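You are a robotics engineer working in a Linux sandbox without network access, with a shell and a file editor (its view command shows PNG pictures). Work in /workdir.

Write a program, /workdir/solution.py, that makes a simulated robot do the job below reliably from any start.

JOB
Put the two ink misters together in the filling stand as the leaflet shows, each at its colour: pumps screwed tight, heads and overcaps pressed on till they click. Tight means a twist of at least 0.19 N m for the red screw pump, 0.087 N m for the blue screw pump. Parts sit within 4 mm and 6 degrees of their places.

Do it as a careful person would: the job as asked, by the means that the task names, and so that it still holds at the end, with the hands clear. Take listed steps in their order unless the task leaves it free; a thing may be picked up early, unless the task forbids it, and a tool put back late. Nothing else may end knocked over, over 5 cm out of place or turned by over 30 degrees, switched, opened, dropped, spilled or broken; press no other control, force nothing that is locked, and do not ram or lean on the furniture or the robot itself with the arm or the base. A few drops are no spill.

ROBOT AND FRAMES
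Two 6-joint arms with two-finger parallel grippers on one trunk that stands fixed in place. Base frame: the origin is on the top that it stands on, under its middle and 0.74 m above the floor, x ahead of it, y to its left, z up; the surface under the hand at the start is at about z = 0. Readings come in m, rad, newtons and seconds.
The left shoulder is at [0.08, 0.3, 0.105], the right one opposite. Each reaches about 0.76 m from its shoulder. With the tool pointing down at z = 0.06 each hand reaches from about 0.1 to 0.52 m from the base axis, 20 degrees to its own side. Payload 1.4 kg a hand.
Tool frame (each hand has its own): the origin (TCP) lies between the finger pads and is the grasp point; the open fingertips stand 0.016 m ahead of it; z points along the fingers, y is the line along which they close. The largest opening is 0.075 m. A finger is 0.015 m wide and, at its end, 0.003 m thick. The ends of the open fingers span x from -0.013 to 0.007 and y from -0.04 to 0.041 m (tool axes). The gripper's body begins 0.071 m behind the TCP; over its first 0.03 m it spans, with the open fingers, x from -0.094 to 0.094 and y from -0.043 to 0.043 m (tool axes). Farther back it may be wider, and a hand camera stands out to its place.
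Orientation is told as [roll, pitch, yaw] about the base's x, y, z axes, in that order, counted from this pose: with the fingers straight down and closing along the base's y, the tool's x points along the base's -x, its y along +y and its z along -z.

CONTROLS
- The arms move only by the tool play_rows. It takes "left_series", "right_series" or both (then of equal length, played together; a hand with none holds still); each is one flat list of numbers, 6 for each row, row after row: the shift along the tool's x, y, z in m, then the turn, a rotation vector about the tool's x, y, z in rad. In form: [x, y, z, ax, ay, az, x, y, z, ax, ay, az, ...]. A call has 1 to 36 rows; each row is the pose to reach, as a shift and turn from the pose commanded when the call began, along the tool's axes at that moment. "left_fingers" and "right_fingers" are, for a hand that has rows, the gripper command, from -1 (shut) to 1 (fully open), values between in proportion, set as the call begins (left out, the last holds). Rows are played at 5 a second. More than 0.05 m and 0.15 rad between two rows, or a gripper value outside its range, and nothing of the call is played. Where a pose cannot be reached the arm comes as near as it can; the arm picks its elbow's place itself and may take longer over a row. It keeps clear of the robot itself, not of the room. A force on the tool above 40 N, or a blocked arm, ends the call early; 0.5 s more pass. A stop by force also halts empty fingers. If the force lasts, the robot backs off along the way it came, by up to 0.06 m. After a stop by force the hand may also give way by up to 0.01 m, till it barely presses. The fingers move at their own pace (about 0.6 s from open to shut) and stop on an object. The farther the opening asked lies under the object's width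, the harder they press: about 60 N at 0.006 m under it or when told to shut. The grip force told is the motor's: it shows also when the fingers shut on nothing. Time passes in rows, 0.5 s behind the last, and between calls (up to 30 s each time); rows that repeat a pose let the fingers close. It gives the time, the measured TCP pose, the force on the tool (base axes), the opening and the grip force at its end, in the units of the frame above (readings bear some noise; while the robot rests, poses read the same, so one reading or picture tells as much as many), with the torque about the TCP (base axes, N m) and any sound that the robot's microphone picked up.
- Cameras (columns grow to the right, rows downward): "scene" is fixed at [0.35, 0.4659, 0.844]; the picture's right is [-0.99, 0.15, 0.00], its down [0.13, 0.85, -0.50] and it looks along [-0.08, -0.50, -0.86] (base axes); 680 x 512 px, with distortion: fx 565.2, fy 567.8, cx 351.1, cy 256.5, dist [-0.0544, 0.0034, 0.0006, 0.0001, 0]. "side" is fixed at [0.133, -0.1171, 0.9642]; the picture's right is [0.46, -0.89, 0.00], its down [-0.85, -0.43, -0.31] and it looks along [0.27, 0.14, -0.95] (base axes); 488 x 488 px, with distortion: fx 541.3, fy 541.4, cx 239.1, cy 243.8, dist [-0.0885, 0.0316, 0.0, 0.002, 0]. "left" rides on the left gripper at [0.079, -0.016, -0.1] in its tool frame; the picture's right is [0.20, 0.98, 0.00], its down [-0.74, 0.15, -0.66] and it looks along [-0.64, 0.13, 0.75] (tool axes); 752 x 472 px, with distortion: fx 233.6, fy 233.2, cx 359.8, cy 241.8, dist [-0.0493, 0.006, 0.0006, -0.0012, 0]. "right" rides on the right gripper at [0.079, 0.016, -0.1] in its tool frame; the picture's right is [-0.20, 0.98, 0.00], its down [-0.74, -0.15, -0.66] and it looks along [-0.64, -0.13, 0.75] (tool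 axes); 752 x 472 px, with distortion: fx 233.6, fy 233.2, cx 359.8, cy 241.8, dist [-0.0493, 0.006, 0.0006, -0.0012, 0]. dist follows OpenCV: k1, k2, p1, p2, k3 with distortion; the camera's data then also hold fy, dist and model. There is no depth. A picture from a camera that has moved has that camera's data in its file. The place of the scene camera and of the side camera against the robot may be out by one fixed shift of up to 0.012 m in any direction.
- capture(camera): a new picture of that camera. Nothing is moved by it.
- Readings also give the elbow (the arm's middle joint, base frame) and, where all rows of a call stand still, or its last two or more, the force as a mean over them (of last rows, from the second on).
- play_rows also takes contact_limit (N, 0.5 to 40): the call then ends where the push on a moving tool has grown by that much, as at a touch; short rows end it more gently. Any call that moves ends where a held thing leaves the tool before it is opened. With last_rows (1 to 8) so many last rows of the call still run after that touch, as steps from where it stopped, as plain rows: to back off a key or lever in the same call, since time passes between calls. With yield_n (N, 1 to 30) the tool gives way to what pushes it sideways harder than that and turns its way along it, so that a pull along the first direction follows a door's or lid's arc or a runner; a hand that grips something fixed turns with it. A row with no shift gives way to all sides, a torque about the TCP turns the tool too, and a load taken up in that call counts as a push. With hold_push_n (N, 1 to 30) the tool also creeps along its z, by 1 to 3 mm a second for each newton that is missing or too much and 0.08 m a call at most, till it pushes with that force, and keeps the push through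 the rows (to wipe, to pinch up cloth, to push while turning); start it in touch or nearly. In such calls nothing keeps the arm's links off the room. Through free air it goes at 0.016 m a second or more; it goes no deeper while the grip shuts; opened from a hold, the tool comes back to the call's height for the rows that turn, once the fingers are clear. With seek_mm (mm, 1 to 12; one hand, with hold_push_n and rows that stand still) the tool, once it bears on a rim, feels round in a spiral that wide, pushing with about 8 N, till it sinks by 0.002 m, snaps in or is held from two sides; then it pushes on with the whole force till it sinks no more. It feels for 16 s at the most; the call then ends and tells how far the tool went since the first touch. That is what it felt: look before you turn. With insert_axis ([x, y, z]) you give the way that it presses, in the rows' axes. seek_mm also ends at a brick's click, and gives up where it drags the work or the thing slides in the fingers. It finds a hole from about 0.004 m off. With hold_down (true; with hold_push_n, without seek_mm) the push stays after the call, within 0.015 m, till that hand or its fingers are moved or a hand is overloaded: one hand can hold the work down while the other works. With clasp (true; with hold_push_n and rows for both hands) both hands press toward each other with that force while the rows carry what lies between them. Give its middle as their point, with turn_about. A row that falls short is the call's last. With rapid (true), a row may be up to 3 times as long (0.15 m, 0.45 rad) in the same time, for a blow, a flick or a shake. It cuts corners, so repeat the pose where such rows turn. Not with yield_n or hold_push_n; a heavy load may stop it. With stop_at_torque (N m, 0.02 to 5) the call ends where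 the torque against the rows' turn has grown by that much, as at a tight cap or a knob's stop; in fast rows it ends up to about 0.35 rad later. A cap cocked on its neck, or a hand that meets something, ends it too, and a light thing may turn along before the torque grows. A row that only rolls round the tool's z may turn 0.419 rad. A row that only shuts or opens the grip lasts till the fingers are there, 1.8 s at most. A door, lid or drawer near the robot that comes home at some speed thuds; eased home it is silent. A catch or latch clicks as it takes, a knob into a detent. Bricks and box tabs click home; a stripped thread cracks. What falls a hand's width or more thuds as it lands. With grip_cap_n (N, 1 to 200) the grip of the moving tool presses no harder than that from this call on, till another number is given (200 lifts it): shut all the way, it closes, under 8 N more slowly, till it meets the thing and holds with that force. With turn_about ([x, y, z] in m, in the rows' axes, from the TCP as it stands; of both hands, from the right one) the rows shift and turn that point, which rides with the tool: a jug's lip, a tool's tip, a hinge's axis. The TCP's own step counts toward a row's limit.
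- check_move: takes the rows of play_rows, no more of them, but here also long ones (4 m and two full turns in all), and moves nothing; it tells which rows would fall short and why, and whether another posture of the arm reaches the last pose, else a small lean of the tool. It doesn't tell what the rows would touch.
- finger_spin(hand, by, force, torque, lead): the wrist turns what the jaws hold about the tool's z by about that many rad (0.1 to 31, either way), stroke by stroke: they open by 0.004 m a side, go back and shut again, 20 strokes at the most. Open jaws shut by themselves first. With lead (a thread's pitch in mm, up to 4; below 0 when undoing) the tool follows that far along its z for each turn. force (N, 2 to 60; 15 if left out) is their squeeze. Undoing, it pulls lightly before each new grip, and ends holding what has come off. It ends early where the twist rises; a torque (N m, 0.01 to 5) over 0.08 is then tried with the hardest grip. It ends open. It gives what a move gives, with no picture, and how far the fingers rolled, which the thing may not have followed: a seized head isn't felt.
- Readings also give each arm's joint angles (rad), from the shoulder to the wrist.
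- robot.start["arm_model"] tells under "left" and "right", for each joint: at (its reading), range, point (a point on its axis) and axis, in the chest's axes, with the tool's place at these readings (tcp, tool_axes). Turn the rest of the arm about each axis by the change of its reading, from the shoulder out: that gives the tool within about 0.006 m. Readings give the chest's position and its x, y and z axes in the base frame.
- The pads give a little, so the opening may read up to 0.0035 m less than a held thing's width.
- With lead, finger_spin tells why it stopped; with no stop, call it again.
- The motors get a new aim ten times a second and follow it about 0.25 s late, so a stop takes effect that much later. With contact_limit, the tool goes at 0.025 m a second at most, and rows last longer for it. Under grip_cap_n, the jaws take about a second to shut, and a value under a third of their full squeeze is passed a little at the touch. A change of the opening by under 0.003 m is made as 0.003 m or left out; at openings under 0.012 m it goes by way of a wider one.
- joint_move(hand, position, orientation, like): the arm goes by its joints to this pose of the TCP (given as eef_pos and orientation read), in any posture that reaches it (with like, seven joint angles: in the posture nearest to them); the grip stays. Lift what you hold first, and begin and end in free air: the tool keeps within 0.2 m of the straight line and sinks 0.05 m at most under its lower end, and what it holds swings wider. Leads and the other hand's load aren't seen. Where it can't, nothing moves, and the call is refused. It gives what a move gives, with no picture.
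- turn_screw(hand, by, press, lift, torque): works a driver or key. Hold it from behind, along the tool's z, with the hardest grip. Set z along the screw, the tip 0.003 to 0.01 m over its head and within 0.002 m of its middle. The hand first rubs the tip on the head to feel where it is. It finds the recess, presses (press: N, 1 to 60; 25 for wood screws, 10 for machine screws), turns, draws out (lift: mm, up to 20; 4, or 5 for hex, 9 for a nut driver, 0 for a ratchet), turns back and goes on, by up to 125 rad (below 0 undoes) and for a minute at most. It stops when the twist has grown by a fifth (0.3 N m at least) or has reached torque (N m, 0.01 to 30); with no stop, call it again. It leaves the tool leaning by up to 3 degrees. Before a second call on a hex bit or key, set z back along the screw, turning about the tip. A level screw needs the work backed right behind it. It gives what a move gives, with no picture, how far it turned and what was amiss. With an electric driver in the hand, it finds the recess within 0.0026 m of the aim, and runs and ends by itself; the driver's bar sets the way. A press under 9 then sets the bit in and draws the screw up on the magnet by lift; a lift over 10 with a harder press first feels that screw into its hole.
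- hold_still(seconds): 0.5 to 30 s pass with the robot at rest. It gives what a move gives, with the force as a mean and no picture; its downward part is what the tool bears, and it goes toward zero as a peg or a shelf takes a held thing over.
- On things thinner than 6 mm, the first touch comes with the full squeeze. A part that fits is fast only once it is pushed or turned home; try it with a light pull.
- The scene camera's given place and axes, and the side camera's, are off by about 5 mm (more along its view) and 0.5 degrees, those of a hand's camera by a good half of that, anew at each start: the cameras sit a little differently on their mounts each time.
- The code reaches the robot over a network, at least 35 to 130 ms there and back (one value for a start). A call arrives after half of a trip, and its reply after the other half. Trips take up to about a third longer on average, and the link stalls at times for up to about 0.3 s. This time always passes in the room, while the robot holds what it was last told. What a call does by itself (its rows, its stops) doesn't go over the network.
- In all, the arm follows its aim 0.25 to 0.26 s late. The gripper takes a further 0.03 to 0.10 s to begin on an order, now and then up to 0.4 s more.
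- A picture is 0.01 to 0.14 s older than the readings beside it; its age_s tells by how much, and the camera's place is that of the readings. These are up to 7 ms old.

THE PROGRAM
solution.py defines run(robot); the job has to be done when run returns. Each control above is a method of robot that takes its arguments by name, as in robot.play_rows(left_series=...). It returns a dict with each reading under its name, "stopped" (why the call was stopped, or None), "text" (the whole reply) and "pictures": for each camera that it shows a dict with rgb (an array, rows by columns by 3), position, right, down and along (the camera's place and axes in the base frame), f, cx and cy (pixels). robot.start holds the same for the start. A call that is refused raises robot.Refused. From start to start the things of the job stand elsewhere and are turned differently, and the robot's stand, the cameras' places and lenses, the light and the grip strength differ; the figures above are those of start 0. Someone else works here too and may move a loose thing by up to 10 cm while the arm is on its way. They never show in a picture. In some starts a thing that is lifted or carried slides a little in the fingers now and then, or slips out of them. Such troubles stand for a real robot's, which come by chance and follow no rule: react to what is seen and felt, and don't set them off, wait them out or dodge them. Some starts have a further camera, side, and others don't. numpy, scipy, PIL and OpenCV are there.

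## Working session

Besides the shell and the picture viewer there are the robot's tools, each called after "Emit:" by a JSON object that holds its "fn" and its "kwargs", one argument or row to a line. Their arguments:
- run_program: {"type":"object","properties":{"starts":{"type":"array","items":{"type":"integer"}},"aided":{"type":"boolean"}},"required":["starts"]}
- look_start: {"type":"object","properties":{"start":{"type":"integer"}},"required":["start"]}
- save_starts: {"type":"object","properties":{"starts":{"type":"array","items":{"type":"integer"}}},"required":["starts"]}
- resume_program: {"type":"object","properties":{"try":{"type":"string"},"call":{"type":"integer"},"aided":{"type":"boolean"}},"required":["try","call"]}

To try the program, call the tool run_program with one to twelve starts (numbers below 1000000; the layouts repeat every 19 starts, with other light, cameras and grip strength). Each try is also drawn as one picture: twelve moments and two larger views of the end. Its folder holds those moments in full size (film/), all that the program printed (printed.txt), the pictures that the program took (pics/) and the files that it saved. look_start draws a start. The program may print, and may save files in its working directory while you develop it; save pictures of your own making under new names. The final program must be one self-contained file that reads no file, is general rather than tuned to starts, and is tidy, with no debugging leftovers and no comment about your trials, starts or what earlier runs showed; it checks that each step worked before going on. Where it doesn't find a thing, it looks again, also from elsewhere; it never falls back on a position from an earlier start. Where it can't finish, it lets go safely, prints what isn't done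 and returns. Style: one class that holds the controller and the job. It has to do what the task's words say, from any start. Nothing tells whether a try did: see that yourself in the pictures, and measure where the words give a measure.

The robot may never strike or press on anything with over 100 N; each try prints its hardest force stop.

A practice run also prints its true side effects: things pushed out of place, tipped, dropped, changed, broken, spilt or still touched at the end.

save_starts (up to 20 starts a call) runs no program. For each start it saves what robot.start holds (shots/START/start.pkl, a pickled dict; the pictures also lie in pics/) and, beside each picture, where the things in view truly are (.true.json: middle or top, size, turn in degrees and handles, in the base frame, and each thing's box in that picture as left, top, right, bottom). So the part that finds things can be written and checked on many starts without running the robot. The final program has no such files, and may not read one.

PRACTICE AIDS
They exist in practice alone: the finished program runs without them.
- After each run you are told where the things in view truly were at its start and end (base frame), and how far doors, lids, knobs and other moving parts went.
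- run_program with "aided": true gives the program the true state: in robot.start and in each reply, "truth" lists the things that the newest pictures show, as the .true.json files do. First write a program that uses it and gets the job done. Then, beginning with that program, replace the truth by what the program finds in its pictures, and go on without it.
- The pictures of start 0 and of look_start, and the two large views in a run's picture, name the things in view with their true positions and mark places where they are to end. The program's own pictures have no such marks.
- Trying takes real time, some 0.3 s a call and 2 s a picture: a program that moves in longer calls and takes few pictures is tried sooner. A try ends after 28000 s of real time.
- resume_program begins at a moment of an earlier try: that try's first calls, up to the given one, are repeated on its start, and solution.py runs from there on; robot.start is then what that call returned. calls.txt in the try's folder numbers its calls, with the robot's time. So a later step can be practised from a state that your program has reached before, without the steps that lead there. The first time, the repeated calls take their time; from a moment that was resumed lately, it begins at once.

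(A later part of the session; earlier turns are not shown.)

```bash
cd /workdir && md5sum solution.py cand_v103.py mister.py && wc -l src/*.py && diff -r src src_v103
```

```text
17ae520d8e3d36c22f0efc16c3b8e60d  solution.py
17ae520d8e3d36c22f0efc16c3b8e60d  cand_v103.py
4c9197a8c0a6e99a25e24ed5e053befc  mister.py
   202 src/10_head.py
   214 src/20_view.py
   157 src/30_shapes.py
   243 src/40_seeing.py
   135 src/45_planning.py
   977 src/50_control.py
  1928 total
diff -r src/10_head.py src_v103/10_head.py
8d7
< from scipy.linalg import block_diag
60,63c59,62
< SURVEY = ((0.22, 0.17, 0.165, -0.3, 0.05, -0.5), (0.3, 0.16, 0.175, -1.2, 0.25, -0.9),
<           (0.38, 0.22, 0.165, -1.5, 0.2, 0.3), (0.36, 0.3, 0.17, -0.8, 0.3, -0.6), (0.28, 0.32, 0.165, -0.3, 0.05, 0),
<           (0.25, 0.3, 0.17, 0.6, 0.1, 0), (0.22, 0.27, 0.17, -0.7, 0.1, -0.3), (0.26, 0.36, 0.165, -0.6, 0.05, 0))
< # The covariances of what the calibration doesn't explain of a camera's pose, and of a pose whose grid cell is unknown.
---
> SURVEY = ((0.28, 0.32, 0.165, -0.3, 0.05, 0), (0.25, 0.3, 0.17, 0.6, 0.1, 0), (0.22, 0.27, 0.17, -0.7, 0.1, -0.3),
>           (0.22, 0.17, 0.165, -0.3, 0.05, -0.5), (0.3, 0.16, 0.175, -1.2, 0.25, -0.9),
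>           (0.38, 0.22, 0.165, -1.5, 0.2, 0.3), (0.36, 0.3, 0.17, -0.8, 0.3, -0.6), (0.26, 0.36, 0.165, -0.6, 0.05, 0))
> # The covariance of what the calibration doesn't explain of a camera's pose.
65d63
< ANY_CELL = np.diag([GRID, GRID, 0.002, 0.008, 0.008, 0.008]) ** 2
118,121d115
< def uncalibrated():
<     return {"errors": ERROR_MEAN.copy(), "spread": np.diag(ERROR_SPREAD ** 2), "shots": []}
< 
< 
129c123
<                   **uncalibrated())
---
>                   errors=ERROR_MEAN.copy(), spread=np.diag(ERROR_SPREAD ** 2), shots=[])
diff -r src/20_view.py src_v103/20_view.py
165,188d164
< def shot_misses(arm):
<     """How far the arm's shots lie from its calibration, how that depends on its errors, and their covariances."""
<     shots = Record(**{key: np.array([vars(shot)[key] for shot in arm.shots]) for key in vars(arm.shots[0])})
<     t, r, j = camera_pose(arm, shots)
<     noise = np.linalg.inv(shots.information + np.eye(6)) + POSE_NOISE
<     return np.c_[shots.t - t, turn_of(shots.r @ inverse(r))], j, noise
< 
< 
< def recount(arm):
<     """While little is known of an arm, its shots may be set onto wrong cells. Moves them onto those that agree best."""
<     miss, j, noise = shot_misses(arm)
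<     miss, j = miss + j @ (arm.errors - ERROR_MEAN), np.vstack(j) * ERROR_SPREAD
<     whiten = np.linalg.inv(np.linalg.cholesky(j @ j.T + block_diag(*noise)))
<     shifts = np.zeros((1, *miss.shape))
<     for k in range(1, len(miss)):
<         shifts = np.repeat(shifts, 9, 0)
<         shifts[:, k, :2] = np.resize(list(product((0, -GRID, GRID), repeat=2)), (len(shifts), 2))
<         costs = np.square((miss + shifts).reshape(len(shifts), -1) @ whiten[:6 * k + 6].T).sum(1)
<         shifts = shifts[costs.argsort()[:40]]
<     arm.errors = ERROR_MEAN + ERROR_SPREAD * ((whiten @ j).T @ whiten @ (miss + shifts[0]).ravel())
<     for shot, shift in zip(arm.shots, shifts[0]):
<         shot.t = shot.t + shift[:3]
< 
< 
190a167,168
>     shots = Record(**{key: np.array([vars(shot)[key] for shot in arm.shots]) for key in vars(arm.shots[0])})
>     weights = np.linalg.inv(np.linalg.inv(shots.information + np.eye(6)) + POSE_NOISE)
192,193c170,171
<         miss, j, noise = shot_misses(arm)
<         weights = np.linalg.inv(noise)
---
>         t, r, j = camera_pose(arm, shots)
>         miss = np.c_[shots.t - t, turn_of(shots.r @ inverse(r))]
diff -r src/50_control.py src_v103/50_control.py
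18c18
<         self.views, self.pictures, self.sweeps, self.linked = [], 0, 0, False
---
>         self.views, self.pictures, self.sweeps = [], 0, 0
223,224d222
<         if information is None and not self.linked:
<             information = gauge(view, j @ arm.spread @ j.T + ANY_CELL)
228,229d225
<             if not self.linked:
<                 recount(arm)
315,321d310
<     def remount(self):
<         """Places the views anew by what is known of the arms now."""
<         for view in self.views:
<             arm, shot = self.arms[view.hand], view.shot
<             view.t, view.r = (shot.t, shot.r) if hasattr(shot, "t") else camera_pose(arm, shot)[:2]
<             mount(view, arm)
< 
324d312
<         self.remount()
328c316
<         if not stand or min(len(arm.shots) for arm in self.arms.values()) < 5:
---
>         if not stand:
337,339c325,328
<         for shot in arm.shots:
<             shot.t = shot.t + shift
<         self.remount()
---
>         for record in arm.shots + [view for view in self.views if view.hand == "right"]:
>             record.t = record.t + shift
>         for view in self.views:
>             mount(view, self.arms[view.hand])
877d865
<         """Calibrates the arms and finds all things. If the arms don't come to agree, their calibration starts anew."""
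882c870
<         for attempt in range(8):
---
>         for _ in range(5):
885,891c873,877
<             self.linked = self.link_arms()
<             if self.linked:
<                 return self.refresh()
<             if attempt in (1, 3):
<                 for arm in self.arms.values():
<                     vars(arm).update(uncalibrated())
<         raise RuntimeError("the stand isn't found")
---
>             if self.link_arms():
>                 break
>         else:
>             raise RuntimeError("the stand isn't found")
>         self.refresh()
```

```bash
cd /workdir && cat src/10_head.py src/50_control.py
```

```text
"""Puts the two ink misters together in the filling stand."""
from contextlib import suppress
from itertools import product
from types import SimpleNamespace as Record

import cv2
import numpy as np
from scipy.linalg import block_diag
from scipy.spatial import ConvexHull

HANDS = ("left", "right")
JOINTS = [0, 1, 3, 4, 5, 6]
UP = np.array([0.0, 0.0, 1.0])
DOWN = np.diag([-1.0, 1.0, -1.0])
MAT_Z = 0.008
GRID = 0.02
GRIPPER_TONE = np.array([1.03, 1.0, 0.94])

# The parts in the leaflet's order: their size, where and how hard they are gripped (height on the part, depth in the
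# fingers), how far they are lifted, and the height of their foot when they are home.
PARTS = {
    "bottle": Record(width=0.034, length=0.086, height=0.058, depth=0.004, force=20, lift=0.055, seat=0.012),
    "pump": Record(width=0.027, length=0.030, height=0.0115, depth=0.009, force=18, lift=0.085, seat=0.089),
    "head": Record(width=0.014, length=0.013, height=0.0075, depth=0.0125, force=30, lift=0.03, seat=0.114),
    "cap": Record(width=0.0255, length=0.031, height=0.017, depth=0.008, force=12, lift=0.045, seat=0.104),
}
SMALL = ("head", "cap")
# The open ends of the small parts: radii inside the hollow and on its rim (shares of the width), and how dark it is.
HOLLOWS = {"head": ((0.03, 0.08), 0.33, 0.42), "cap": ((0.1, 0.22, 0.33), 0.45, 0.32)}
# Where each colour belongs in the stand and hangs in the rack, and the heights of their tops and of a mister's rims.
HOLES = {"red": np.array([-0.045, 0.008, 0.004]), "blue": np.array([0.045, 0.008, 0.004])}
HOOKS = {"red": np.array([-0.033, 0, 0]), "blue": np.array([0.033, 0, 0])}
STAND_Z, RACK_Z, NECK_Z, STEP_Z, STEM_Z, HEAD_Z = 0.038, 0.082, 0.098, 0.111, 0.119, 0.127
# What has to clear a rim on the way in: the height on the part, the rim's height, how closely it is aimed, how deep it
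# is led, with what push, and how far below the rim it is then.
ENTRIES = {"bottle": [(0, STAND_Z, 0.0006, 0.008, 0, 0.003)],
           "pump": [(-0.063, NECK_Z, 0.0015, 0.009, 0, 0.002), (0, NECK_Z, 0.0006, 0.005, 7, 0.0017)],
           "head": [(0, STEM_Z, 0.0004, 0.008, 0, 0.0017)],
           "cap": [(0, HEAD_Z, 0.0012, 0.007, 0, 0.002), (0, STEP_Z, 0.0006, 0.008, 0, 0.0017)]}
# Where a part that sits up on a rim is tried (steps aside, their direction in degrees): near at first, then farther.
ASIDE = (((0, 0), (1, 270), (1, 90), (0, 0), (1, 0), (1, 180)), ((0, 0), *product([1.8], (270, 90, 330, 150, 210, 30))))
# Screwing: how high a pump stands on its thread at first, where the fingertips hold it, and the twists (N m).
THREAD, GRIP_Z = 0.006, 0.105
TIGHT, WRIST_FRICTION = {"red": 0.19, "blue": 0.087}, 0.11

# The joints: stiffness (N m / rad), friction as the lag that it causes, and a shaking that frees them of it (rad).
STIFFNESS = np.array([80.0, 80.0, 80.0, 10.0, 10.0, 10.0])
FRICTION = np.array([0.006, 0.014, 0.017, 0.015, 0.015, 0.013])
SHAKE = (np.linspace(1, 0.15, 26) * (-1) ** np.arange(26))[:, None] * [0.022, 0.05, -0.054, 0.05, 0.048, 0.044]
LINK_MASSES = (1.24, 0.85, 0.46, 0.35, 0.6)
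WRIST = np.array([-0.044, 0.0, -0.165])

# Errors of an arm: base shift and turn, joint zeros, sag, backlash, gear ratio, camera shift and turn.
ERROR_MEAN = np.r_[0, 0, -0.002, 0, -0.012, 0, np.zeros(6), 0, 0.001, 0.0006, 0.0055, 0.004, 0,
                   -0.003, -0.0008, -0.0005, -0.0004, -0.0018, -0.0012, np.zeros(12)]
ERROR_SPREAD = np.r_[0.02, 0.02, 0.005, 0.005, 0.008, 0.3, 0.006, 0.006, 0.006, 0.03, 0.03, 0.03,
                     1e-5, 0.0005, 0.0005, 0.002, 0.002, 1e-5, [0.0006] * 6, [0.004] * 6,
                     [0.003] * 3, [0.005] * 3]
# The left hand's poses for views of the board: x, y, z, heading, lean and the lean's heading. It parks in the last.
SURVEY = ((0.22, 0.17, 0.165, -0.3, 0.05, -0.5), (0.3, 0.16, 0.175, -1.2, 0.25, -0.9),
          (0.38, 0.22, 0.165, -1.5, 0.2, 0.3), (0.36, 0.3, 0.17, -0.8, 0.3, -0.6), (0.28, 0.32, 0.165, -0.3, 0.05, 0),
          (0.25, 0.3, 0.17, 0.6, 0.1, 0), (0.22, 0.27, 0.17, -0.7, 0.1, -0.3), (0.26, 0.36, 0.165, -0.6, 0.05, 0))
# The covariances of what the calibration doesn't explain of a camera's pose, and of a pose whose grid cell is unknown.
POSE_NOISE = np.diag([0.0005, 0.0005, 0.0003, 0.0012, 0.001, 0.0015]) ** 2
ANY_CELL = np.diag([GRID, GRID, 0.002, 0.008, 0.008, 0.008]) ** 2


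# ---------------------------------------------------------------- geometry

def unit(v):
    v = np.asarray(v, float)
    return v / np.maximum(np.linalg.norm(v, axis=-1, keepdims=True), 1e-12)


def turn(w):
    """Rotation matrices of rotation vectors."""
    w = np.asarray(w, float)
    angle = np.linalg.norm(w, axis=-1)[..., None, None]
    k = np.cross(np.eye(3), unit(w)[..., None, :])
    return np.eye(3) + np.sin(angle) * k + (1 - np.cos(angle)) * (k @ k)


def turn_of(r):
    """Rotation vectors of rotation matrices."""
    v = np.stack([r[..., 2, 1] - r[..., 1, 2], r[..., 0, 2] - r[..., 2, 0], r[..., 1, 0] - r[..., 0, 1]], -1) / 2
    angle = np.arctan2(np.linalg.norm(v, axis=-1), (np.trace(r, axis1=-2, axis2=-1) - 1) / 2)
    return unit(v) * angle[..., None]


def inverse(r):
    return np.swapaxes(r, -1, -2)


def apply(r, v):
    return (r @ np.asarray(v, float)[..., None])[..., 0]


def about(axis, angle):
    return turn(np.asarray(angle, float)[..., None] * np.eye(3)[axis])


def nearest_rotation(m):
    u, _, vt = np.linalg.svd(m)
    return u @ vt


def righting(axis):
    """The least turn that sets an axis upright."""
    return turn(unit(np.cross(axis, UP)) * np.arccos(np.clip(axis[2], -1, 1)))


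def wrap(x, period):
    return (x + period / 2) % period - period / 2


# ---------------------------------------------------------------- arms

def uncalibrated():
    return {"errors": ERROR_MEAN.copy(), "spread": np.diag(ERROR_SPREAD ** 2), "shots": []}


def make_arm(start, hand):
    model = start["arm_model"][hand]
    chest, axes = np.array(start["chest position"]), nearest_rotation(np.array(start["chest axes"]).T)
    return Record(at=np.array(model["at"])[JOINTS], limits=np.array(model["range"])[JOINTS],
                  points=np.array(model["point"])[JOINTS] @ axes.T + chest,
                  axes=unit(np.array(model["axis"])[JOINTS] @ axes.T),
                  tcp=axes @ model["tcp"] + chest, tool=axes @ nearest_rotation(np.array(model["tool_axes"]).T),
                  **uncalibrated())


def chain(arm, q):
    """The tool's place and axes, and a point and the direction of every joint's axis."""
    steps = turn(arm.axes * (q - arm.at)[..., None])
    r, t = np.eye(3), np.zeros(np.shape(q)[:-1] + (3,))
    points, axes = [], []
    for i in range(6):
        points.append(apply(r, arm.points[i]) + t)
        r = r @ steps[..., i, :, :]
        axes.append(apply(r, arm.axes[i]))
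        t = points[-1] - apply(r, arm.points[i])
    return apply(r, arm.tcp) + t, r @ arm.tool, np.stack(points, -2), np.stack(axes, -2)


def jacobian(p, points, axes):
    return inverse(np.concatenate([np.cross(axes, p[..., None, :] - points), axes], -1))


def gravity_torques(arm, q):
    _, r, points, axes = chain(arm, q)
    centres = [(points[..., i, :] + points[..., i + 1, :]) / 2 for i in range(1, 5)]
    centres.append(points[..., 5, :] + 0.04 * r[..., 2])
    torques = np.zeros(np.shape(q))
    for k, (centre, mass) in enumerate(zip(centres, LINK_MASSES)):
        moments = np.cross(centre[..., None, :] - points, -9.81 * mass * UP)
        torques[..., :k + 2] += (moments * axes).sum(-1)[..., :k + 2]
    return torques


def true_chain(arm, q, play=0.0):
    """Like chain, with the arm's calibrated errors; play tells which side of its backlash a joint is on."""
    e = arm.errors
    p, r, points, axes = chain(arm, q + e[6:12] + e[12:18] * gravity_torques(arm, q) + e[18:24] * play
                               + e[24:30] * (q - arm.at))
    tilt = turn(e[3:6])
    return p @ tilt.T + e[:3], tilt @ r, points @ tilt.T + e[:3], axes @ tilt.T


def solve_joints(arm, p, r, q=None, model=true_chain, rounds=12):
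    """Joint angles for tool poses, and how far (rad) they stay inside their limits; below 0 is out of reach."""
    p = np.asarray(p, float)
    shape = np.broadcast_shapes(p.shape[:-1], r.shape[:-2])
    if q is None:
        q = np.broadcast_to(arm.at, shape + (6,)).copy()
        wrist = p + apply(r, WRIST) - arm.points[0]
        rest = arm.points[4] - arm.points[0]
        swing = np.arctan2(wrist[..., 1], wrist[..., 0]) - np.arctan2(rest[1], rest[0])
        spin = inverse(about(2, swing) @ arm.tool) @ r
        q[..., 0] += swing * arm.axes[0, 2]
        q[..., 5] += (np.arctan2(spin[..., 1, 0] - spin[..., 0, 1], spin[..., 0, 0] + spin[..., 1, 1])
                      * (arm.axes[5] @ arm.tool[:, 2]))
    weights = np.array([1, 1, 1, 0.2, 0.2, 0.2])
    for _ in range(rounds):
        p1, r1, points, axes = model(arm, q)
        miss = np.concatenate([p - p1, turn_of(r @ inverse(r1))], -1) * weights
        if np.abs(miss).max() < 1e-5:
            break
        j = jacobian(p1, points, axes) * weights[:, None]
        step = apply(inverse(j), np.linalg.solve(j @ inverse(j) + 2e-6 * np.eye(6), miss[..., None])[..., 0])
        q = q + step * np.minimum(1, 0.5 / (np.abs(step).max(-1, keepdims=True) + 1e-12))
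    room = np.minimum(q - arm.limits[:, 0], arm.limits[:, 1] - q).min(-1)
    return q, np.where(np.linalg.norm(miss, axis=-1) < 3e-4, room, -1.0)


def hand_pose(heading, lean=0.0, lean_heading=None):
    """Tool axes with the camera looking toward heading and the fingers leaning from straight down."""
    heading = np.asarray(heading, float)
    way = heading if lean_heading is None else np.asarray(lean_heading, float)
    axis = np.stack([np.sin(way), -np.cos(way), 0 * way], -1)
    return turn(axis * np.asarray(lean, float)[..., None]) @ about(2, heading) @ DOWN


class Misters:
    """The controller of the two arms and the job that it does. A step that goes wrong raises RuntimeError."""

    def __init__(self, robot):
        self.robot = robot
        self.now = dict(robot.start)
        self.arms = {hand: make_arm(robot.start, hand) for hand in HANDS}
        for hand, arm in self.arms.items():
            arm.command, arm.adrift, arm.parked, arm.low = self.joints(hand), True, False, 0.0
            arm.play, arm.droop, arm.lag = np.zeros(6), np.zeros(6), FRICTION.copy()
            arm.gains = white_balance(robot.start["pictures"][hand])
            side = 1 if hand == "left" else -1
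            poses = [([x, side * y, z], hand_pose(side * heading, lean, side * way))
                     for x, y, z, heading, lean, way in SURVEY]
            arm.survey = [solve_joints(arm, p, r, model=chain)[0] for p, r in poses]
        self.room = [make_thing("table", None, np.zeros(3))]
        self.things = {key: make_thing(*key) for key in [("stand", None), *product(PARTS, HOLES)]}
        self.views, self.pictures, self.sweeps, self.linked = [], 0, 0, False
        self.current, self.choice, self.held = None, None, None

    # ------------------------------------------------------------ readings

    def call(self, name, **arguments):
        try:
            reply = getattr(self.robot, name)(**arguments)
        except self.robot.Refused as refusal:
            raise RuntimeError(f"{name} was refused: {refusal}") from None
        self.now.update(reply)
        if self.current and any(sound in str(reply.get("heard")) for sound in ("snap", "click")):
            self.current.clicked = True
        return reply

    def read_pose(self, hand):
        roll, pitch, yaw = self.now[hand + "_orientation"]
        return np.array(self.now[hand + "_eef_pos"]), about(2, yaw) @ about(1, pitch) @ about(0, roll) @ DOWN

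    def joints(self, hand):
        coarse = np.array(self.now[hand + "_joint angles"])[JOINTS]
        return (coarse + solve_joints(self.arms[hand], *self.read_pose(hand), coarse, chain, 2)[0]) / 2

    def pose(self, hand):
        return true_chain(self.arms[hand], self.joints(hand), self.arms[hand].play)[:2]

    def opening(self, hand):
        return self.now[hand + "_opening"]

    # ------------------------------------------------------------ motion

    def play(self, hand, postures, **options):
        """Plays joint commands as rows, with further rows between those that lie too far apart."""
        arm = self.arms[hand]
        postures = np.clip(np.vstack([arm.command, postures]), arm.limits[:, 0] + 0.004, arm.limits[:, 1] - 0.004)
        p, r = chain(arm, postures)[:2]
        sizes = np.maximum(np.linalg.norm(np.diff(p, axis=0), axis=1) / 0.046,
                           np.linalg.norm(turn_of(r[1:] @ inverse(r[:-1])), axis=1) / 0.143)
        rows = np.vstack([np.linspace(a, b, int(size) + 2)[1:] for a, b, size in zip(postures, postures[1:], sizes)])
        arm.parked = False
        for first in range(0, len(rows), 36):
            (p0, r0), (p, r) = chain(arm, arm.command)[:2], chain(arm, rows[first:first + 36])[:2]
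            series = np.c_[(p - p0) @ r0, turn_of(r0.T @ r)].ravel().tolist()
            stopped = self.call("play_rows", **{hand + "_series": series}, **options)["stopped"]
            arm.command = self.joints(hand) if stopped else rows[first:first + 36][-1]
            arm.play = np.tanh((arm.command - arm.droop - self.joints(hand)) / 0.004)
            if stopped:
                arm.adrift = True
                raise RuntimeError(f"the {hand} arm was stopped: {stopped}")

    def grip(self, hand, opening, force=200):
        fingers = {hand + "_fingers": float(np.clip(opening / 0.0375 - 1, -1, 1))}
        self.play(hand, [self.arms[hand].command] * (4 if opening else 7), grip_cap_n=force, **fingers)

    def anchor(self, hand):
        """Rows count from the pose commanded last; a joint move in free air makes that pose known."""
        arm = self.arms[hand]
        command = solve_joints(arm, *self.read_pose(hand), self.joints(hand), chain)[0]
        self.call("joint_move", hand=hand, position=list(self.now[hand + "_eef_pos"]),
                  orientation=list(self.now[hand + "_orientation"]))
        arm.command, arm.adrift, arm.droop = command, False, np.zeros(6)

    def glide(self, hand, p, r, free=True):
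        """A slow straight move that leads every joint by its friction, and in free air learns that friction."""
        arm, start = self.arms[hand], self.joints(hand)
        p0, r0 = true_chain(arm, start)[:2]
        twist = turn_of(r @ r0.T)
        parts = np.linspace(0, 1, 3 + int(np.linalg.norm(p - p0) / 0.007 + np.linalg.norm(twist) / 0.06))[:, None]
        way, room = solve_joints(arm, p0 + (p - p0) * parts, turn(twist * parts) @ r0, start + 0 * parts)
        way = np.vstack([start, way[1:][np.cumprod(room[1:] > -0.05) > 0]])
        if len(way) > 1:
            signs = np.tanh(np.diff(way, axis=0) * len(way) / 0.003)
            leads = np.maximum(arm.lag, free * signs[0] * (arm.command - arm.droop - start))
            rows = way[1:] + leads * signs + arm.droop
            self.play(hand, np.vstack([rows, rows[-1]]))
< truncated lines 295-866 >
....held.hand, self.held.thing
        stance = self.stance_for(self.detours(part))
        if not stance:
            raise RuntimeError(f"there is no room to put the {name_of(part)} down")
        self.carry(stance)
        self.check_hold(self.look(hand))
        self.place(hand, self.posture(hand, stance.p + 0.02 * UP, stance.r))
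        view = self.look(hand)
        self.check_hold(view)
        self.shift(hand, MAT_Z - min(map(lowest, [carried(self.held, *view.tool), *view.gripper])), free=False)
        self.lose()

    def aim(self, hand, part, z, tolerance, height=0.0, offset=(0, 0, 0)):
        """Brings the fingertips, or a height on the held part, closely above a point of the part's place, such that a
        swing of the shoulder lands on it. Returns that point of the tool and how far above it is."""
        arm, gap = self.arms[hand], 0.006
        for attempt in range(6):
            view = self.look(hand)
            if self.held:
                self.check_hold(view)
            self.follow(self.base_of(part), view)
            p, r = self.pose(hand)
            target = self.in_arm_frame(view, self.on_axis(part, z))[0] + offset
            point = self.held.t + self.held.r[:, 2] * height if self.held else CORNER
            upright = self.upright(hand)
            goal = self.posture(hand, target - upright @ point, upright)
            way = jacobian(target, *true_chain(arm, goal)[2:])[:3, 1]
            rise = (p + r @ point - target)[2]
            miss = np.linalg.norm(p + r @ point - target - way * rise / way[2])
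            if attempt and miss < tolerance + 0.0002 * attempt and abs(rise - gap) < 0.003:
                return point, rise
            self.place(hand, goal + np.eye(6)[1] * gap / way[2], 0.0007)
        raise RuntimeError(f"the {name_of(part)} doesn't come over its place")

    def enter(self, height, rim, tolerance, depth, force, needed):
        """Leads a height on the held part past the rim that it has to clear, trying a little aside if it sits up."""
        hand, part = self.held.hand, self.held.thing
        step = max(1.3 * tolerance, 0.0007) * unit(self.pose(hand)[1][:, 1] * [1, 1, 0])
        for steps, angle in ASIDE[self.held.rounds % 2]:
            point, rise = self.aim(hand, part, rim, tolerance, height, steps * about(2, np.radians(angle)) @ step)
            self.swing(hand, point, rise + depth)
            if force:
                self.press(hand, [force])
            self.check_grip()
            posed = carried(self.held, *self.look(hand, free=False).tool)
            if part.clicked or posed.t[2] + posed.r[2, 2] * height < rim - needed:
                return
            if not self.holds_down("pump"):
                self.swing(hand, point, -0.008)
            elif self.tug():
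                return
        self.held.rounds += 1
        raise RuntimeError(f"the {name_of(part)} doesn't go in")

    def put(self):
        """Carries the held part to its place and lets go of it there."""
        hand, part = self.held.hand, self.held.thing
        stance = self.stance_for([(self.home(part), 1)])
        if not stance or len(part.tried) > self.held.patience:
            return self.set_aside()
        self.carry(stance)
        for entry in ENTRIES[part.kind]:
            self.enter(*entry)
        if part.kind == "bottle":
            self.shift(hand, PARTS["bottle"].seat - 0.001 - carried(self.held, *self.pose(hand)).t[2], free=False)
            self.press(hand, [3])
        if part.kind == "head" and stance.r[2, 2] < -0.8:
            self.press(hand, (8, 14, 20, 26))
        self.release()
        self.inspect(hand, part)

    # ------------------------------------------------------------ fastening

    def inspect(self, hand, part):
        """Measures a part that has been put on its place."""
        view, base = self.look(hand), self.base_of(part)
        self.follow(base, view)
        posed = moved(part, self.on_axis(part, part.t[2]), np.eye(3))
        doubt = np.diag([0.0003, 0.0003, 0.004, 0.01, 0.01, 0.01]) ** 2
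        if part.kind == "bottle":
            posed, doubt = self.home(part), resting_doubt(posed, 0.002)
        fit = fit_thing(posed, [view], self.around(part, view), doubt, WIDE)
        if fit.support < 0.48 or not self.at_home(fit):
            part.missed = view.number
            raise RuntimeError(f"the {name_of(part)} isn't seen on its place")
        part.t, part.r, part.missed = fit.t, fit.r, None

    def press(self, hand, forces):
        """Pushes down harder and harder till something clicks."""
        q = self.joints(hand)
        for force in forces:
            if not self.current.clicked:
                self.push(hand, q, force)
        self.push(hand, q, 0)

    def stances(self, part, z, leans, opening, *but):
        """For each hand: tool poses with the fingertips on the part's axis, by lean and heading, rated."""
        r = hand_pose(np.arange(48) * -np.pi / 24, np.array(leans)[:, None])
        p = self.on_axis(part, z) - r @ FINGERTIP
        for hand, arm in self.arms.items():
            yield hand, p, r, *rate(arm, p, r, opening, 0.03, self.obstacles(hand, *but))

    def press_home(self, part):
        """Presses a head or cap down with the shut fingertips."""
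        top, leans = part.t[2] + PARTS[part.kind].length, (0.1, 0.2, 0.35, 0.5)
        options = [Record(merit=worth[i, k] - 0.4 * leans[i] - 0.05 * self.arms[hand].parked, hand=hand, p=p[i, k],
                          r=r[i, k])
                   for hand, p, r, _, worth in self.stances(part, top, leans, 0, part, self.base_of(part))
                   for i, k in np.argwhere(worth)]
        stance = self.best_reached(options, 0.03)
        if not stance:
            raise RuntimeError(f"there is no room to press the {name_of(part)}")
        hand = stance.hand
        self.grip(hand, 0, 20)
        self.travel(hand, stance.q)
        self.arms[hand].low = stance.p[2] + 0.03
        ahead = unit(stance.r[:, 0] * [1, 1, 0]) * (0, 0.0015, 0, -0.0015)[len(part.tried) % 4]
        point, rise = self.aim(hand, part, top, 0.001, offset=ahead)
        self.swing(hand, point, rise + 0.004)
        self.press(hand, (10, 16, 22, 28, 33))
        self.withdraw(hand)
        self.grip(hand, 0.05)
        self.inspect(hand, part)

    def plan_strokes(self, pump):
        """The longest clockwise stroke round the pump, as the tool's axes along it."""
        options = []
        for hand, p, r, q, worth in self.stances(pump, GRIP_Z, (0.26, 0.2, 0.35, 0.45), 0.046):
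            for i, first in np.argwhere(worth > 0.4):
                k = (first + np.arange(21)) % 48
                smooth = np.r_[True, np.abs(np.diff(q[i, k], axis=0)).max(1) < 0.35]
                k = k[np.cumprod((worth[i, k] > 0.4) & smooth) > 0]
                options.append(Record(merit=len(k) - 1.5 * i + 3 * worth[i, k].mean(), hand=hand, p=p[i, first],
                                      r=r[i, first], axes=r[i, k]))
        plan = self.best_reached([option for option in options if len(option.axes) > 4], 0.03 + THREAD)
        if not plan:
            raise RuntimeError(f"there is no room to turn the {name_of(pump)}")
        return plan

    def stroke(self, hand, pump, axes, force, firm):
        """Grips the pump's step, bears down, so that the bottle can't turn along, and turns briskly, so that it can't
        creep. The fingers open unloaded, or they would drag it aslant. Returns the twists read on the way."""
        arm, z = self.arms[hand], pump.t[2] + GRIP_Z - PARTS["pump"].seat
        tips = self.in_arm_frame(self.views[-1], self.on_axis(pump, z))[0]
        way = solve_joints(arm, tips - axes @ FINGERTIP, axes)[0]
        self.place(hand, way[0], 0.0015)
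        self.grip(hand, 0, 200 if firm else 30)
        if not 0.015 < self.opening(hand) < 0.029:
            raise RuntimeError(f"the {name_of(pump)} isn't in the grip")
        self.push(hand, way[0], force)
        twists = []
        for part in np.array_split(way[1:], len(way) // 5 if firm else 1):
            self.play(hand, self.bearing(hand, part, force))
            twists.append(self.now[hand + "_moment"][2])
        self.push(hand, way[-1], -1 if firm else 0)
        self.grip(hand, 0.046)
        self.play(hand, way[::-1] + arm.droop)
        return twists

    def screw(self, pump):
        """Runs the pump down its thread and tightens it. The wrist's own friction shows in the twist that is read."""
        plan = self.plan_strokes(pump)
        hand, axes = plan.hand, plan.axes
        self.grip(hand, 0.046)
        self.travel(hand, plan.q)
        self.arms[hand].low = plan.p[2] + 0.03 + THREAD
        needed, force, twists = TIGHT[pump.colour], 12 + 110 * TIGHT[pump.colour], []
        for _ in range(6 + 150 // len(axes)):
            self.inspect(hand, pump)
            if sum(twist > needed + WRIST_FRICTION for twist in twists) >= 3:
                return self.withdraw(hand)
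            if pump.t[2] > PARTS["pump"].seat + 0.0025:
                self.stroke(hand, pump, axes, 8, firm=False)
            else:
                twists += self.stroke(hand, pump, axes, min(force + max(len(twists) - 6, 0), 35), firm=True)
        raise RuntimeError(f"the {name_of(pump)} doesn't get tight")

    def join(self, part, z):
        """Counts a part, with its foot at a height, as a piece of its bottle."""
        bottle, rise = self.base_of(part), (z - PARTS["bottle"].seat) * UP
        bottle.pieces = bottle.pieces + [convex((piece.points + rise) * 1000, piece.tint, piece.edged)
                                         for piece in part.pieces]
        part.joined = True

    def fasten_pump(self, pump):
        """If the screwing breaks off after the thread has caught, pump and bottle are looked for as one."""
        bottle = self.base_of(pump)
        bottle.pieces, pump.joined, pump.missed = SHAPES["bottle"], False, None
        pump.t = self.on_axis(pump, pump.t[2])
        try:
            self.screw(pump)
        except RuntimeError:
            if pump.t[2] < self.home(pump).t[2] - 0.0015:
                self.join(pump, pump.t[2])
                bottle.missed = self.pictures + 1
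            raise

    def fasten(self, part):
        """Makes a part that is on its place fast."""
        if part.kind == "pump":
            self.fasten_pump(part)
        elif part.kind in SMALL and not part.clicked:
            self.press_home(part)
            if not part.clicked:
                part.missed = self.pictures
                raise RuntimeError(f"the {name_of(part)} doesn't click")
        part.seated = True
        if part.kind != "bottle":
            self.join(part, PARTS[part.kind].seat)

    # ------------------------------------------------------------ the job

    def survey(self):
        """Calibrates the arms and finds all things. If the arms don't come to agree, their calibration starts anew."""
        for hand, arm in self.arms.items():
            p, r = self.read_pose(hand)
            way = solve_joints(arm, p + [[0, 0, 0.025], [-0.08, 0, 0.04]], r, model=chain)[0]
            self.play(hand, spaced(arm, [arm.command, *way], 0.03))
        for attempt in range(8):
            self.views = []
            self.sweep()
            self.linked = self.link_arms()
            if self.linked:
                return self.refresh()
            if attempt in (1, 3):
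                for arm in self.arms.values():
                    vars(arm).update(uncalibrated())
        raise RuntimeError("the stand isn't found")

    def undone(self):
        return [part for part in self.things.values() if part.kind in PARTS and not part.seated]

    def advance(self):
        """Does the next step with a part of the first kind that isn't done."""
        self.refresh()
        parts = [part for part in self.undone() if part.kind == self.undone()[0].kind]
        part = self.current = min(parts, key=lambda part: part.put_off)
        if self.held and self.held.thing is part:
            self.put()
        elif self.held:
            self.set_aside()
        elif part.joined or self.at_home(part):
            self.fasten(part)
        elif not part.facing:
            self.tell_ends(part)
        else:
            part.clicked = False
            self.pick(part)

    def recover(self):
        """After a step went wrong: keeps a part that is still well held, else lets go, and draws the hands back."""
        if self.held and (self.held.thing.clicked or not self.gripping()):
            self.lose()
        elif self.held:
            self.take_up()
        for hand, arm in self.arms.items():
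            if arm.low and not self.held:
                self.push(hand, self.joints(hand), 0)
                self.grip(hand, max(self.opening(hand), 0.046 * (self.now[hand + "_grip_force"] > 2)))
            self.withdraw(hand)

    def assemble(self):
        """Goes on step by step. A part that can't be got at is looked at anew, and the other of its kind goes first."""
        trouble, setbacks = None, 0
        for _ in range(120):
            try:
                if trouble:
                    self.recover()
                self.advance()
                trouble = None
            except (RuntimeError, ValueError) as error:
                trouble, setbacks = error, setbacks + 1
                if setbacks > 30:
                    raise
                if self.current:
                    self.current.tried.append(self.choice)
                if "no room" in str(trouble) and not self.held:
                    self.current.missed, self.current.put_off = self.pictures + 1, setbacks
            if not self.undone():
                return
        raise RuntimeError("it makes no headway")

    def let_go(self):
        """Lowers what is still held onto whatever is under it, and opens the fingers."""
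        hand = self.held.hand
        p, r = self.pose(hand)
        points = np.vstack([self.load(hand), FINGERTIP]) @ r.T + p
        self.arms[hand].low = p[2]
        self.shift(hand, -min(cast(self.resting(), point, -UP[None]).depths[0] for point in points), free=False)
        self.release()

    def retire(self):
        """Leaves the hands empty and clear of the work."""
        for step in (self.recover, self.set_aside, self.let_go, self.release):
            if self.held or step == self.recover:
                with suppress(RuntimeError, ValueError):
                    step()
        for hand in HANDS * 2:
            if not self.arms[hand].parked:
                with suppress(RuntimeError, ValueError):
                    self.park(hand)

    def work(self):
        try:
            self.survey()
            self.assemble()
            print("Both misters are put together.")
        except Exception as trouble:
            print(f"Stopped, since {trouble}. Not done: {', '.join(map(name_of, self.undone()))}.")
        self.retire()


def run(robot):
    Misters(robot).work()
```

```bash
cd /workdir && sed -n 88,400p src/50_control.py
```

```text
        if len(way) > 1:
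            signs = np.tanh(np.diff(way, axis=0) * len(way) / 0.003)
            leads = np.maximum(arm.lag, free * signs[0] * (arm.command - arm.droop - start))
            rows = way[1:] + leads * signs + arm.droop
            self.play(hand, np.vstack([rows, rows[-1]]))
            steady = free * (np.abs(way[-1] - start) > 0.012) * (np.abs(signs.mean(0)) > 0.9)
            lag = np.clip((rows[-1] - arm.droop - self.joints(hand)) * signs[-1], 0.003, 0.03)
            arm.lag += 0.5 * steady * (lag - arm.lag)

    def shift(self, hand, rise, free=True):
        p, r = self.pose(hand)
        self.glide(hand, p + rise * UP, r, free)

    def place(self, hand, goal, tolerance=0.001):
        """Brings the joints to a posture closely: shakes off their friction and makes up for the arm's droop."""
        arm = self.arms[hand]
        p, r = true_chain(arm, goal)[:2]
        if np.linalg.norm(p - self.pose(hand)[0]) > 0.005:
            self.glide(hand, p, r)
        for _ in range(3):
            centre = goal + arm.droop
            self.play(hand, np.vstack([centre, centre + SHAKE, centre]))
            arm.play = np.zeros(6)
            arm.droop = np.clip(arm.droop + 0.7 * (goal - self.joints(hand)), -0.025, 0.025)
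            if np.linalg.norm(p - self.pose(hand)[0]) < tolerance:
                break

    def swing(self, hand, point, depth):
        """Lowers a point of the tool by the shoulder alone, so that the other joints stay exactly where they are."""
        arm, q = self.arms[hand], self.joints(hand)
        p, r, points, axes = true_chain(arm, q)
        angle = -depth / jacobian(p + r @ point, points, axes)[2, 1]
        goal = arm.command.copy()
        goal[1] = q[1] + arm.droop[1] + np.sign(angle) * arm.lag[1] + angle
        self.play(hand, np.linspace(arm.command, goal, 3 + int(abs(goal[1] - arm.command[1]) / 0.006))[1:])

    def bearing(self, hand, q, force):
        """The commands with which the fingertips push down with a force in these postures."""
        arm = self.arms[hand]
        p, r, points, axes = true_chain(arm, q)
        torques = -force * jacobian(p + apply(r, FINGERTIP), points, axes)[..., 2, :]
        return q + arm.droop + torques / STIFFNESS + FRICTION * [0, 1, 1, 0, 0, 0] * np.sign(force)

    def push(self, hand, q, force):
        command = self.bearing(hand, q, force)
        self.play(hand, np.vstack([spaced(self.arms[hand], [self.arms[hand].command, command], 0.008), command]))

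    def withdraw(self, hand):
        """Goes straight up from where the hand has been working low."""
        arm = self.arms[hand]
        height, arm.low = arm.low - self.pose(hand)[0][2], 0.0
        if height > 0.003:
            self.shift(hand, height, free=False)

    def way(self, hand, goal):
        arm = self.arms[hand]
        return route(arm, self.joints(hand), goal, self.opening(hand), self.obstacles(hand), self.load(hand))

    def best_reached(self, options, rise=0.0):
        """Of options, each with a merit, a hand and a tool pose, the best that a free way leads over, or None."""
        for option in sorted(options, key=lambda option: -option.merit)[:24]:
            option.q, room = solve_joints(self.arms[option.hand], option.p + rise * UP, option.r)
            if room >= 0 and self.way(option.hand, option.q) is not None:
                return option
        return None

    def travel(self, hand, goal):
        """Takes a hand to a posture over a free way, the other one parked."""
        for other, arm in self.arms.items():
            if other != hand and not arm.parked:
                self.park(other)
        self.fly(hand, goal)

    def fly(self, hand, goal):
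        arm = self.arms[hand]
        self.withdraw(hand)
        if arm.adrift:
            self.anchor(hand)
        stations = self.way(hand, goal)
        if stations is None:
            raise RuntimeError(f"the {hand} arm has no free way")
        stations = [arm.command, *(stations[1:] + arm.droop)]
        self.play(hand, np.vstack([np.vstack([spaced(arm, [a, b], 0.03), b]) for a, b in zip(stations, stations[1:])
                                   if a is stations[0] or np.abs(a - b).max() > 1e-3]))

    def park(self, hand):
        self.fly(hand, self.arms[hand].survey[-1])
        self.arms[hand].parked = True

    # ------------------------------------------------------------ the scene

    def resting(self, *but):
        """The room and the things whose places are known."""
        but += (self.held.thing,) if self.held else ()
        return self.room + [thing for thing in self.things.values()
                            if thing.t is not None and not thing.joined and not any(thing is other for other in but)]

    def obstacles(self, hand, *but):
        other = self.arms[HANDS[hand == "left"]]
        return self.resting(*but) + gripper_things(*true_chain(other, other.survey[-1])[:2], 0.075)

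    def load(self, hand):
        if not self.held or self.held.hand != hand:
            return np.zeros((0, 3))
        return surface(self.held.thing.pieces, 0.012) @ self.held.r.T + self.held.t

    def base_of(self, part):
        return self.things[("stand", None) if part.kind == "bottle" else ("bottle", part.colour)]

    def on_axis(self, part, z):
        """The point at a height on the axis of the part's place."""
        base = self.base_of(part)
        foot = base.t + base.r @ HOLES[part.colour] if part.kind == "bottle" else base.t
        return foot + base.r[:, 2] * (z - foot[2])

    def home(self, part):
        """The part where it is to be let go of."""
        return moved(part, self.on_axis(part, PARTS[part.kind].seat + THREAD * (part.kind == "pump")), np.eye(3))

    def at_home(self, part):
        highest = self.home(part).t[2] + (0.0045 if part.kind == "cap" else 0.0035)
        return (np.linalg.norm(part.t - self.on_axis(part, part.t[2])) < 0.003 and plumb(part)
                and PARTS[part.kind].seat - 0.003 < part.t[2] < highest)

    # ------------------------------------------------------------ seeing

    def look(self, hand, free=True):
        """A picture from a hand, its camera placed by the arm's calibration and by the board's grid."""
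        arm = self.arms[hand]
        free = free and not (self.held and self.held.thing.kind == "bottle")
        view = make_view(self.call("capture", camera=hand)["pictures"][hand], arm.gains)
        p, r = self.read_pose(hand)
        shot = Record(q=self.joints(hand), play=arm.play, mount_t=(view.t - p) @ r, mount_r=r.T @ view.r)
        view.t, view.r, j = camera_pose(arm, shot)
        information = gauge(view, j @ arm.spread @ j.T + POSE_NOISE * (4 if free else 16))
        if information is None and not self.linked:
            information = gauge(view, j @ arm.spread @ j.T + ANY_CELL)
        if information is not None and free:
            shot.t, shot.r, shot.information = view.t, view.r, information
            arm.shots.append(shot)
            if not self.linked:
                recount(arm)
            calibrate(arm)
        self.pictures += 1
        view.hand, view.shot, view.number, view.opening = hand, shot, self.pictures, self.opening(hand)
        view.slack = 2.0 if information is None else 0.5
        mount(view, arm)
        self.views = self.views[-39:] + [view]
        if information is not None and view.t[2] > 0.14:
            self.review(view)
        return view

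    def around(self, thing, view):
        """What else may hide the thing in a view."""
        holds_other = self.held and self.held.thing is not thing and self.held.hand == view.hand
        return self.resting(thing) + ([carried(self.held, *view.tool)] if holds_other else [])

    def review(self, view):
        """Notes the things that a view shows not to be where they were. If they are many, the view is at fault."""
        fits = [(thing, fit_thing(thing, [view], self.around(thing, view), resting_doubt(thing, 0.003), (6, 3)))
                for thing in self.resting() if thing.kind in RESTS and thing.missed is None and not thing.seated]
        gone = [thing for thing, fit in fits if fit.expected > 30 and fit.support < 0.25]
        if len(gone) > 2:
            view.slack = 2.0
        else:
            for thing in gone:
                thing.missed = view.number

    def follow(self, thing, view):
        """Updates a resting thing's place from one view. In the fingers' shade a part of its outline has to do."""
        others, reaches, wedged = self.around(thing, view), (14, 8, 5, 3, 2), False
        fit = near = fit_thing(thing, [view], others, resting_doubt(thing, 0.001))
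        if near.expected < 12:
            return
        if near.support < 0.65:
            fit = favoured(near, fit_thing(thing, [view], others, resting_doubt(thing), reaches))
            if thing.seated:
                tipped = favoured(near, fit_thing(thing, [view], others, wedging_doubt(), reaches))
                wedged = tipped.support > fit.support and not plumb(tipped)
        if fit.support > 0.58 and not wedged:
            thing.t, thing.r, thing.missed = fit.t, fit.r, None
        elif wedged or near.support < 0.4 or np.linalg.norm(near.t - thing.t) > 0.002:
            thing.missed = thing.missed or view.number
            raise RuntimeError(f"the {name_of(thing)} isn't seen where it was")

    def confirm(self, part, view, planned, others_too=True):
        """Makes sure that a plan still holds. One view tells no height, so a part that is off is looked for anew."""
        self.follow(part, view)
        if np.linalg.norm(part.t - planned) > 0.004:
            part.missed = view.number
        if part.missed or others_too and any(thing.missed for thing in self.resting()):
            raise RuntimeError("things have moved")

    def look_at(self, point, way=None):
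        """A view of a point from a direction, or else from one that the latest views haven't had."""
        r = hand_pose(np.arange(24) * np.pi / 12, np.array([[0.0], [0.3], [0.6]])) + np.zeros((4, 1, 1, 1, 1))
        p = point - r[..., 0] * 0.025 - r[..., 2] * np.array([0.05, 0.09, 0.13, 0.16])[:, None, None, None]
        p, r = p[p[..., 2] > 0.135], r[p[..., 2] > 0.135]
        sights = p + r @ [0.079, 0, -0.1] - point
        far, sights = np.linalg.norm(sights, axis=1), unit(sights)
        if way is None:
            earlier = unit([view.t - point for view in self.views[-4:]])
            merit = np.minimum(np.arccos(np.clip(sights @ earlier.T, -1, 1)).min(1), 0.7)
        else:
            merit = 2 * sights @ way
        merit += (cast(self.resting(), point + 0.003 * UP, sights).depths > far) - 2 * far
        options = []
        for hand in [self.held.hand] if self.held else HANDS:
            arm = self.arms[hand]
            worth = rate(arm, p, r, self.opening(hand), 0, self.obstacles(hand), self.load(hand))[1]
            options += [Record(merit=worth[k] + merit[k] - 0.15 * arm.parked, hand=hand, p=p[k], r=r[k])
                        for k in np.flatnonzero(worth > 0.7)]
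        best = self.best_reached(options)
        if not best:
            raise RuntimeError("no camera can be brought to look")
        self.travel(best.hand, best.q)
        return self.look(best.hand)

    def sweep(self):
        """Views of the whole board, with the cameras turned differently from one time to the next."""
        roll, self.sweeps = np.eye(6)[5] * (0, 0.5, -0.5, 0.25, -0.25)[self.sweeps % 5], self.sweeps + 1
        for hand in [self.held.hand] if self.held else HANDS:
            arm = self.arms[hand]
            for q in arm.survey:
                self.travel(hand, np.clip(q + roll, arm.limits[:, 0] + 0.02, arm.limits[:, 1] - 0.02))
                self.look(hand)

    def remount(self):
        """Places the views anew by what is known of the arms now."""
        for view in self.views:
            arm, shot = self.arms[view.hand], view.shot
            view.t, view.r = (shot.t, shot.r) if hasattr(shot, "t") else camera_pose(arm, shot)[:2]
            mount(view, arm)

    def link_arms(self):
        """Each arm counts the grid's cells from its own readings; the stand as both see it makes the counts agree."""
        self.remount()
        known = self.room + [make_thing("board", None, find_board(self.views))]
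        sides = [[view for view in self.views if view.hand == hand] for hand in HANDS]
        stand = best_fit(fit for views in sides for fit in search(make_thing("stand"), views, known))
        if not stand or min(len(arm.shots) for arm in self.arms.values()) < 5:
            return False
        shifted = [moved(stand, stand.t + GRID * np.r_[cells, 0], stand.r) for cells in product(range(-3, 4), repeat=2)]
        stands = [best_fit(fit_thing(guess, views, known, resting_doubt(guess, 0.002), (3, 2)) for guess in shifted)
                  for views in sides]
        if min(stand.support for stand in stands) < 0.6:
            return False
        arm, shift = self.arms["right"], np.round((stands[0].t - stands[1].t) / GRID) * GRID
        arm.errors[:3] += shift
        for shot in arm.shots:
            shot.t = shot.t + shift
        self.remount()
        middle = find_board(self.views)
        self.room += [make_thing("board", None, middle), make_thing("leaflet", None, middle)]
        self.room += [make_thing("base", None, (arm.points[0] + arm.errors[:3]) * [1, 1, 0])
                      for arm in self.arms.values()]
        return True

    def possible(self, fit, known):
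        """No part lies inside another thing, or lower on its mister than its seat."""
        if fit.kind not in PARTS:
            return True
        if np.linalg.norm(fit.t - self.on_axis(fit, fit.t[2])) < 0.006:
            return fit.t[2] > PARTS[fit.kind].seat - 0.003
        centres = np.array([piece.centre for piece in fit.pieces if piece.edged])
        return clearance(known, centres @ fit.r.T + fit.t).min() > 0.003

    def candidate(self, thing):
        """The best place for a missed thing in the views since then: loose, or on its mister."""
        views = [view for view in self.views if view.number >= thing.missed]
        known = [other for other in self.resting(thing) if other.missed is None]
        fits = search(thing, views, known)
        if thing.seated:
            fits += [fit_thing(self.home(thing), views[-6:], known, resting_doubt(thing), WIDE)]
        if thing is self.current or thing.tried:
            t, r = self.home(thing).t, self.base_of(thing).r
            doubt = np.diag([0.001, 0.001, 0.003, 0.01, 0.01, 0.01]) ** 2
            fits += [fit_thing(moved(thing, t + rise * r[:, 2], r), views[-6:], known, doubt, WIDE)
                     for rise in (-0.005, 0, 0.005, 0.012, 0.022)]
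        fits = sorted((fit for fit in fits if self.possible(fit, known)), key=lambda fit: -fit.support)
        if fits and fits[0].support < 0.75:
            freer = (leaning(fit, views, known) for fit in fits[:4])
            return favoured(fits[0], best_fit(fit for fit in freer if self.possible(fit, known)) or fits[0])
        return best_fit(fits)

    def find(self, thing):
        """Finds a missed thing again: in the latest views, then from other sides, then all over the board."""
        for attempt in range(12):
            fit = self.candidate(thing)
            if fit and fit.support > 0.64 and fit.crossed:
                break
            likely = fit if fit and fit.support > (0.5 if attempt else 0.64) else thing
            if attempt % 4 == 3 or likely.t is None:
                thing.missed = self.pictures + 1
                self.sweep()
            else:
                self.look_at(middle_of(likely))
        else:
            raise RuntimeError(f"the {name_of(thing)} isn't found")
        thing.facing = thing.kind not in SMALL or thing.facing and np.linalg.norm(fit.t - thing.t) < 0.004
        thing.t, thing.r, thing.since, thing.missed = fit.t, fit.r, thing.missed, None
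        if thing.seated:
            self.follow(self.base_of(thing), self.views[-1])
            thing.seated = self.at_home(thing)
        if thing.kind == "pump":
            self.place_rack()
        for other in self.things.values():
            if other.seated and thing.kind == "stand":
                other.t = self.home(other).t

    def place_rack(self):
        """The rack stands under the pumps that hang in it."""
        hanging = [pump for pump in self.resting() if pump.kind == "pump" and pump.missed is None
```

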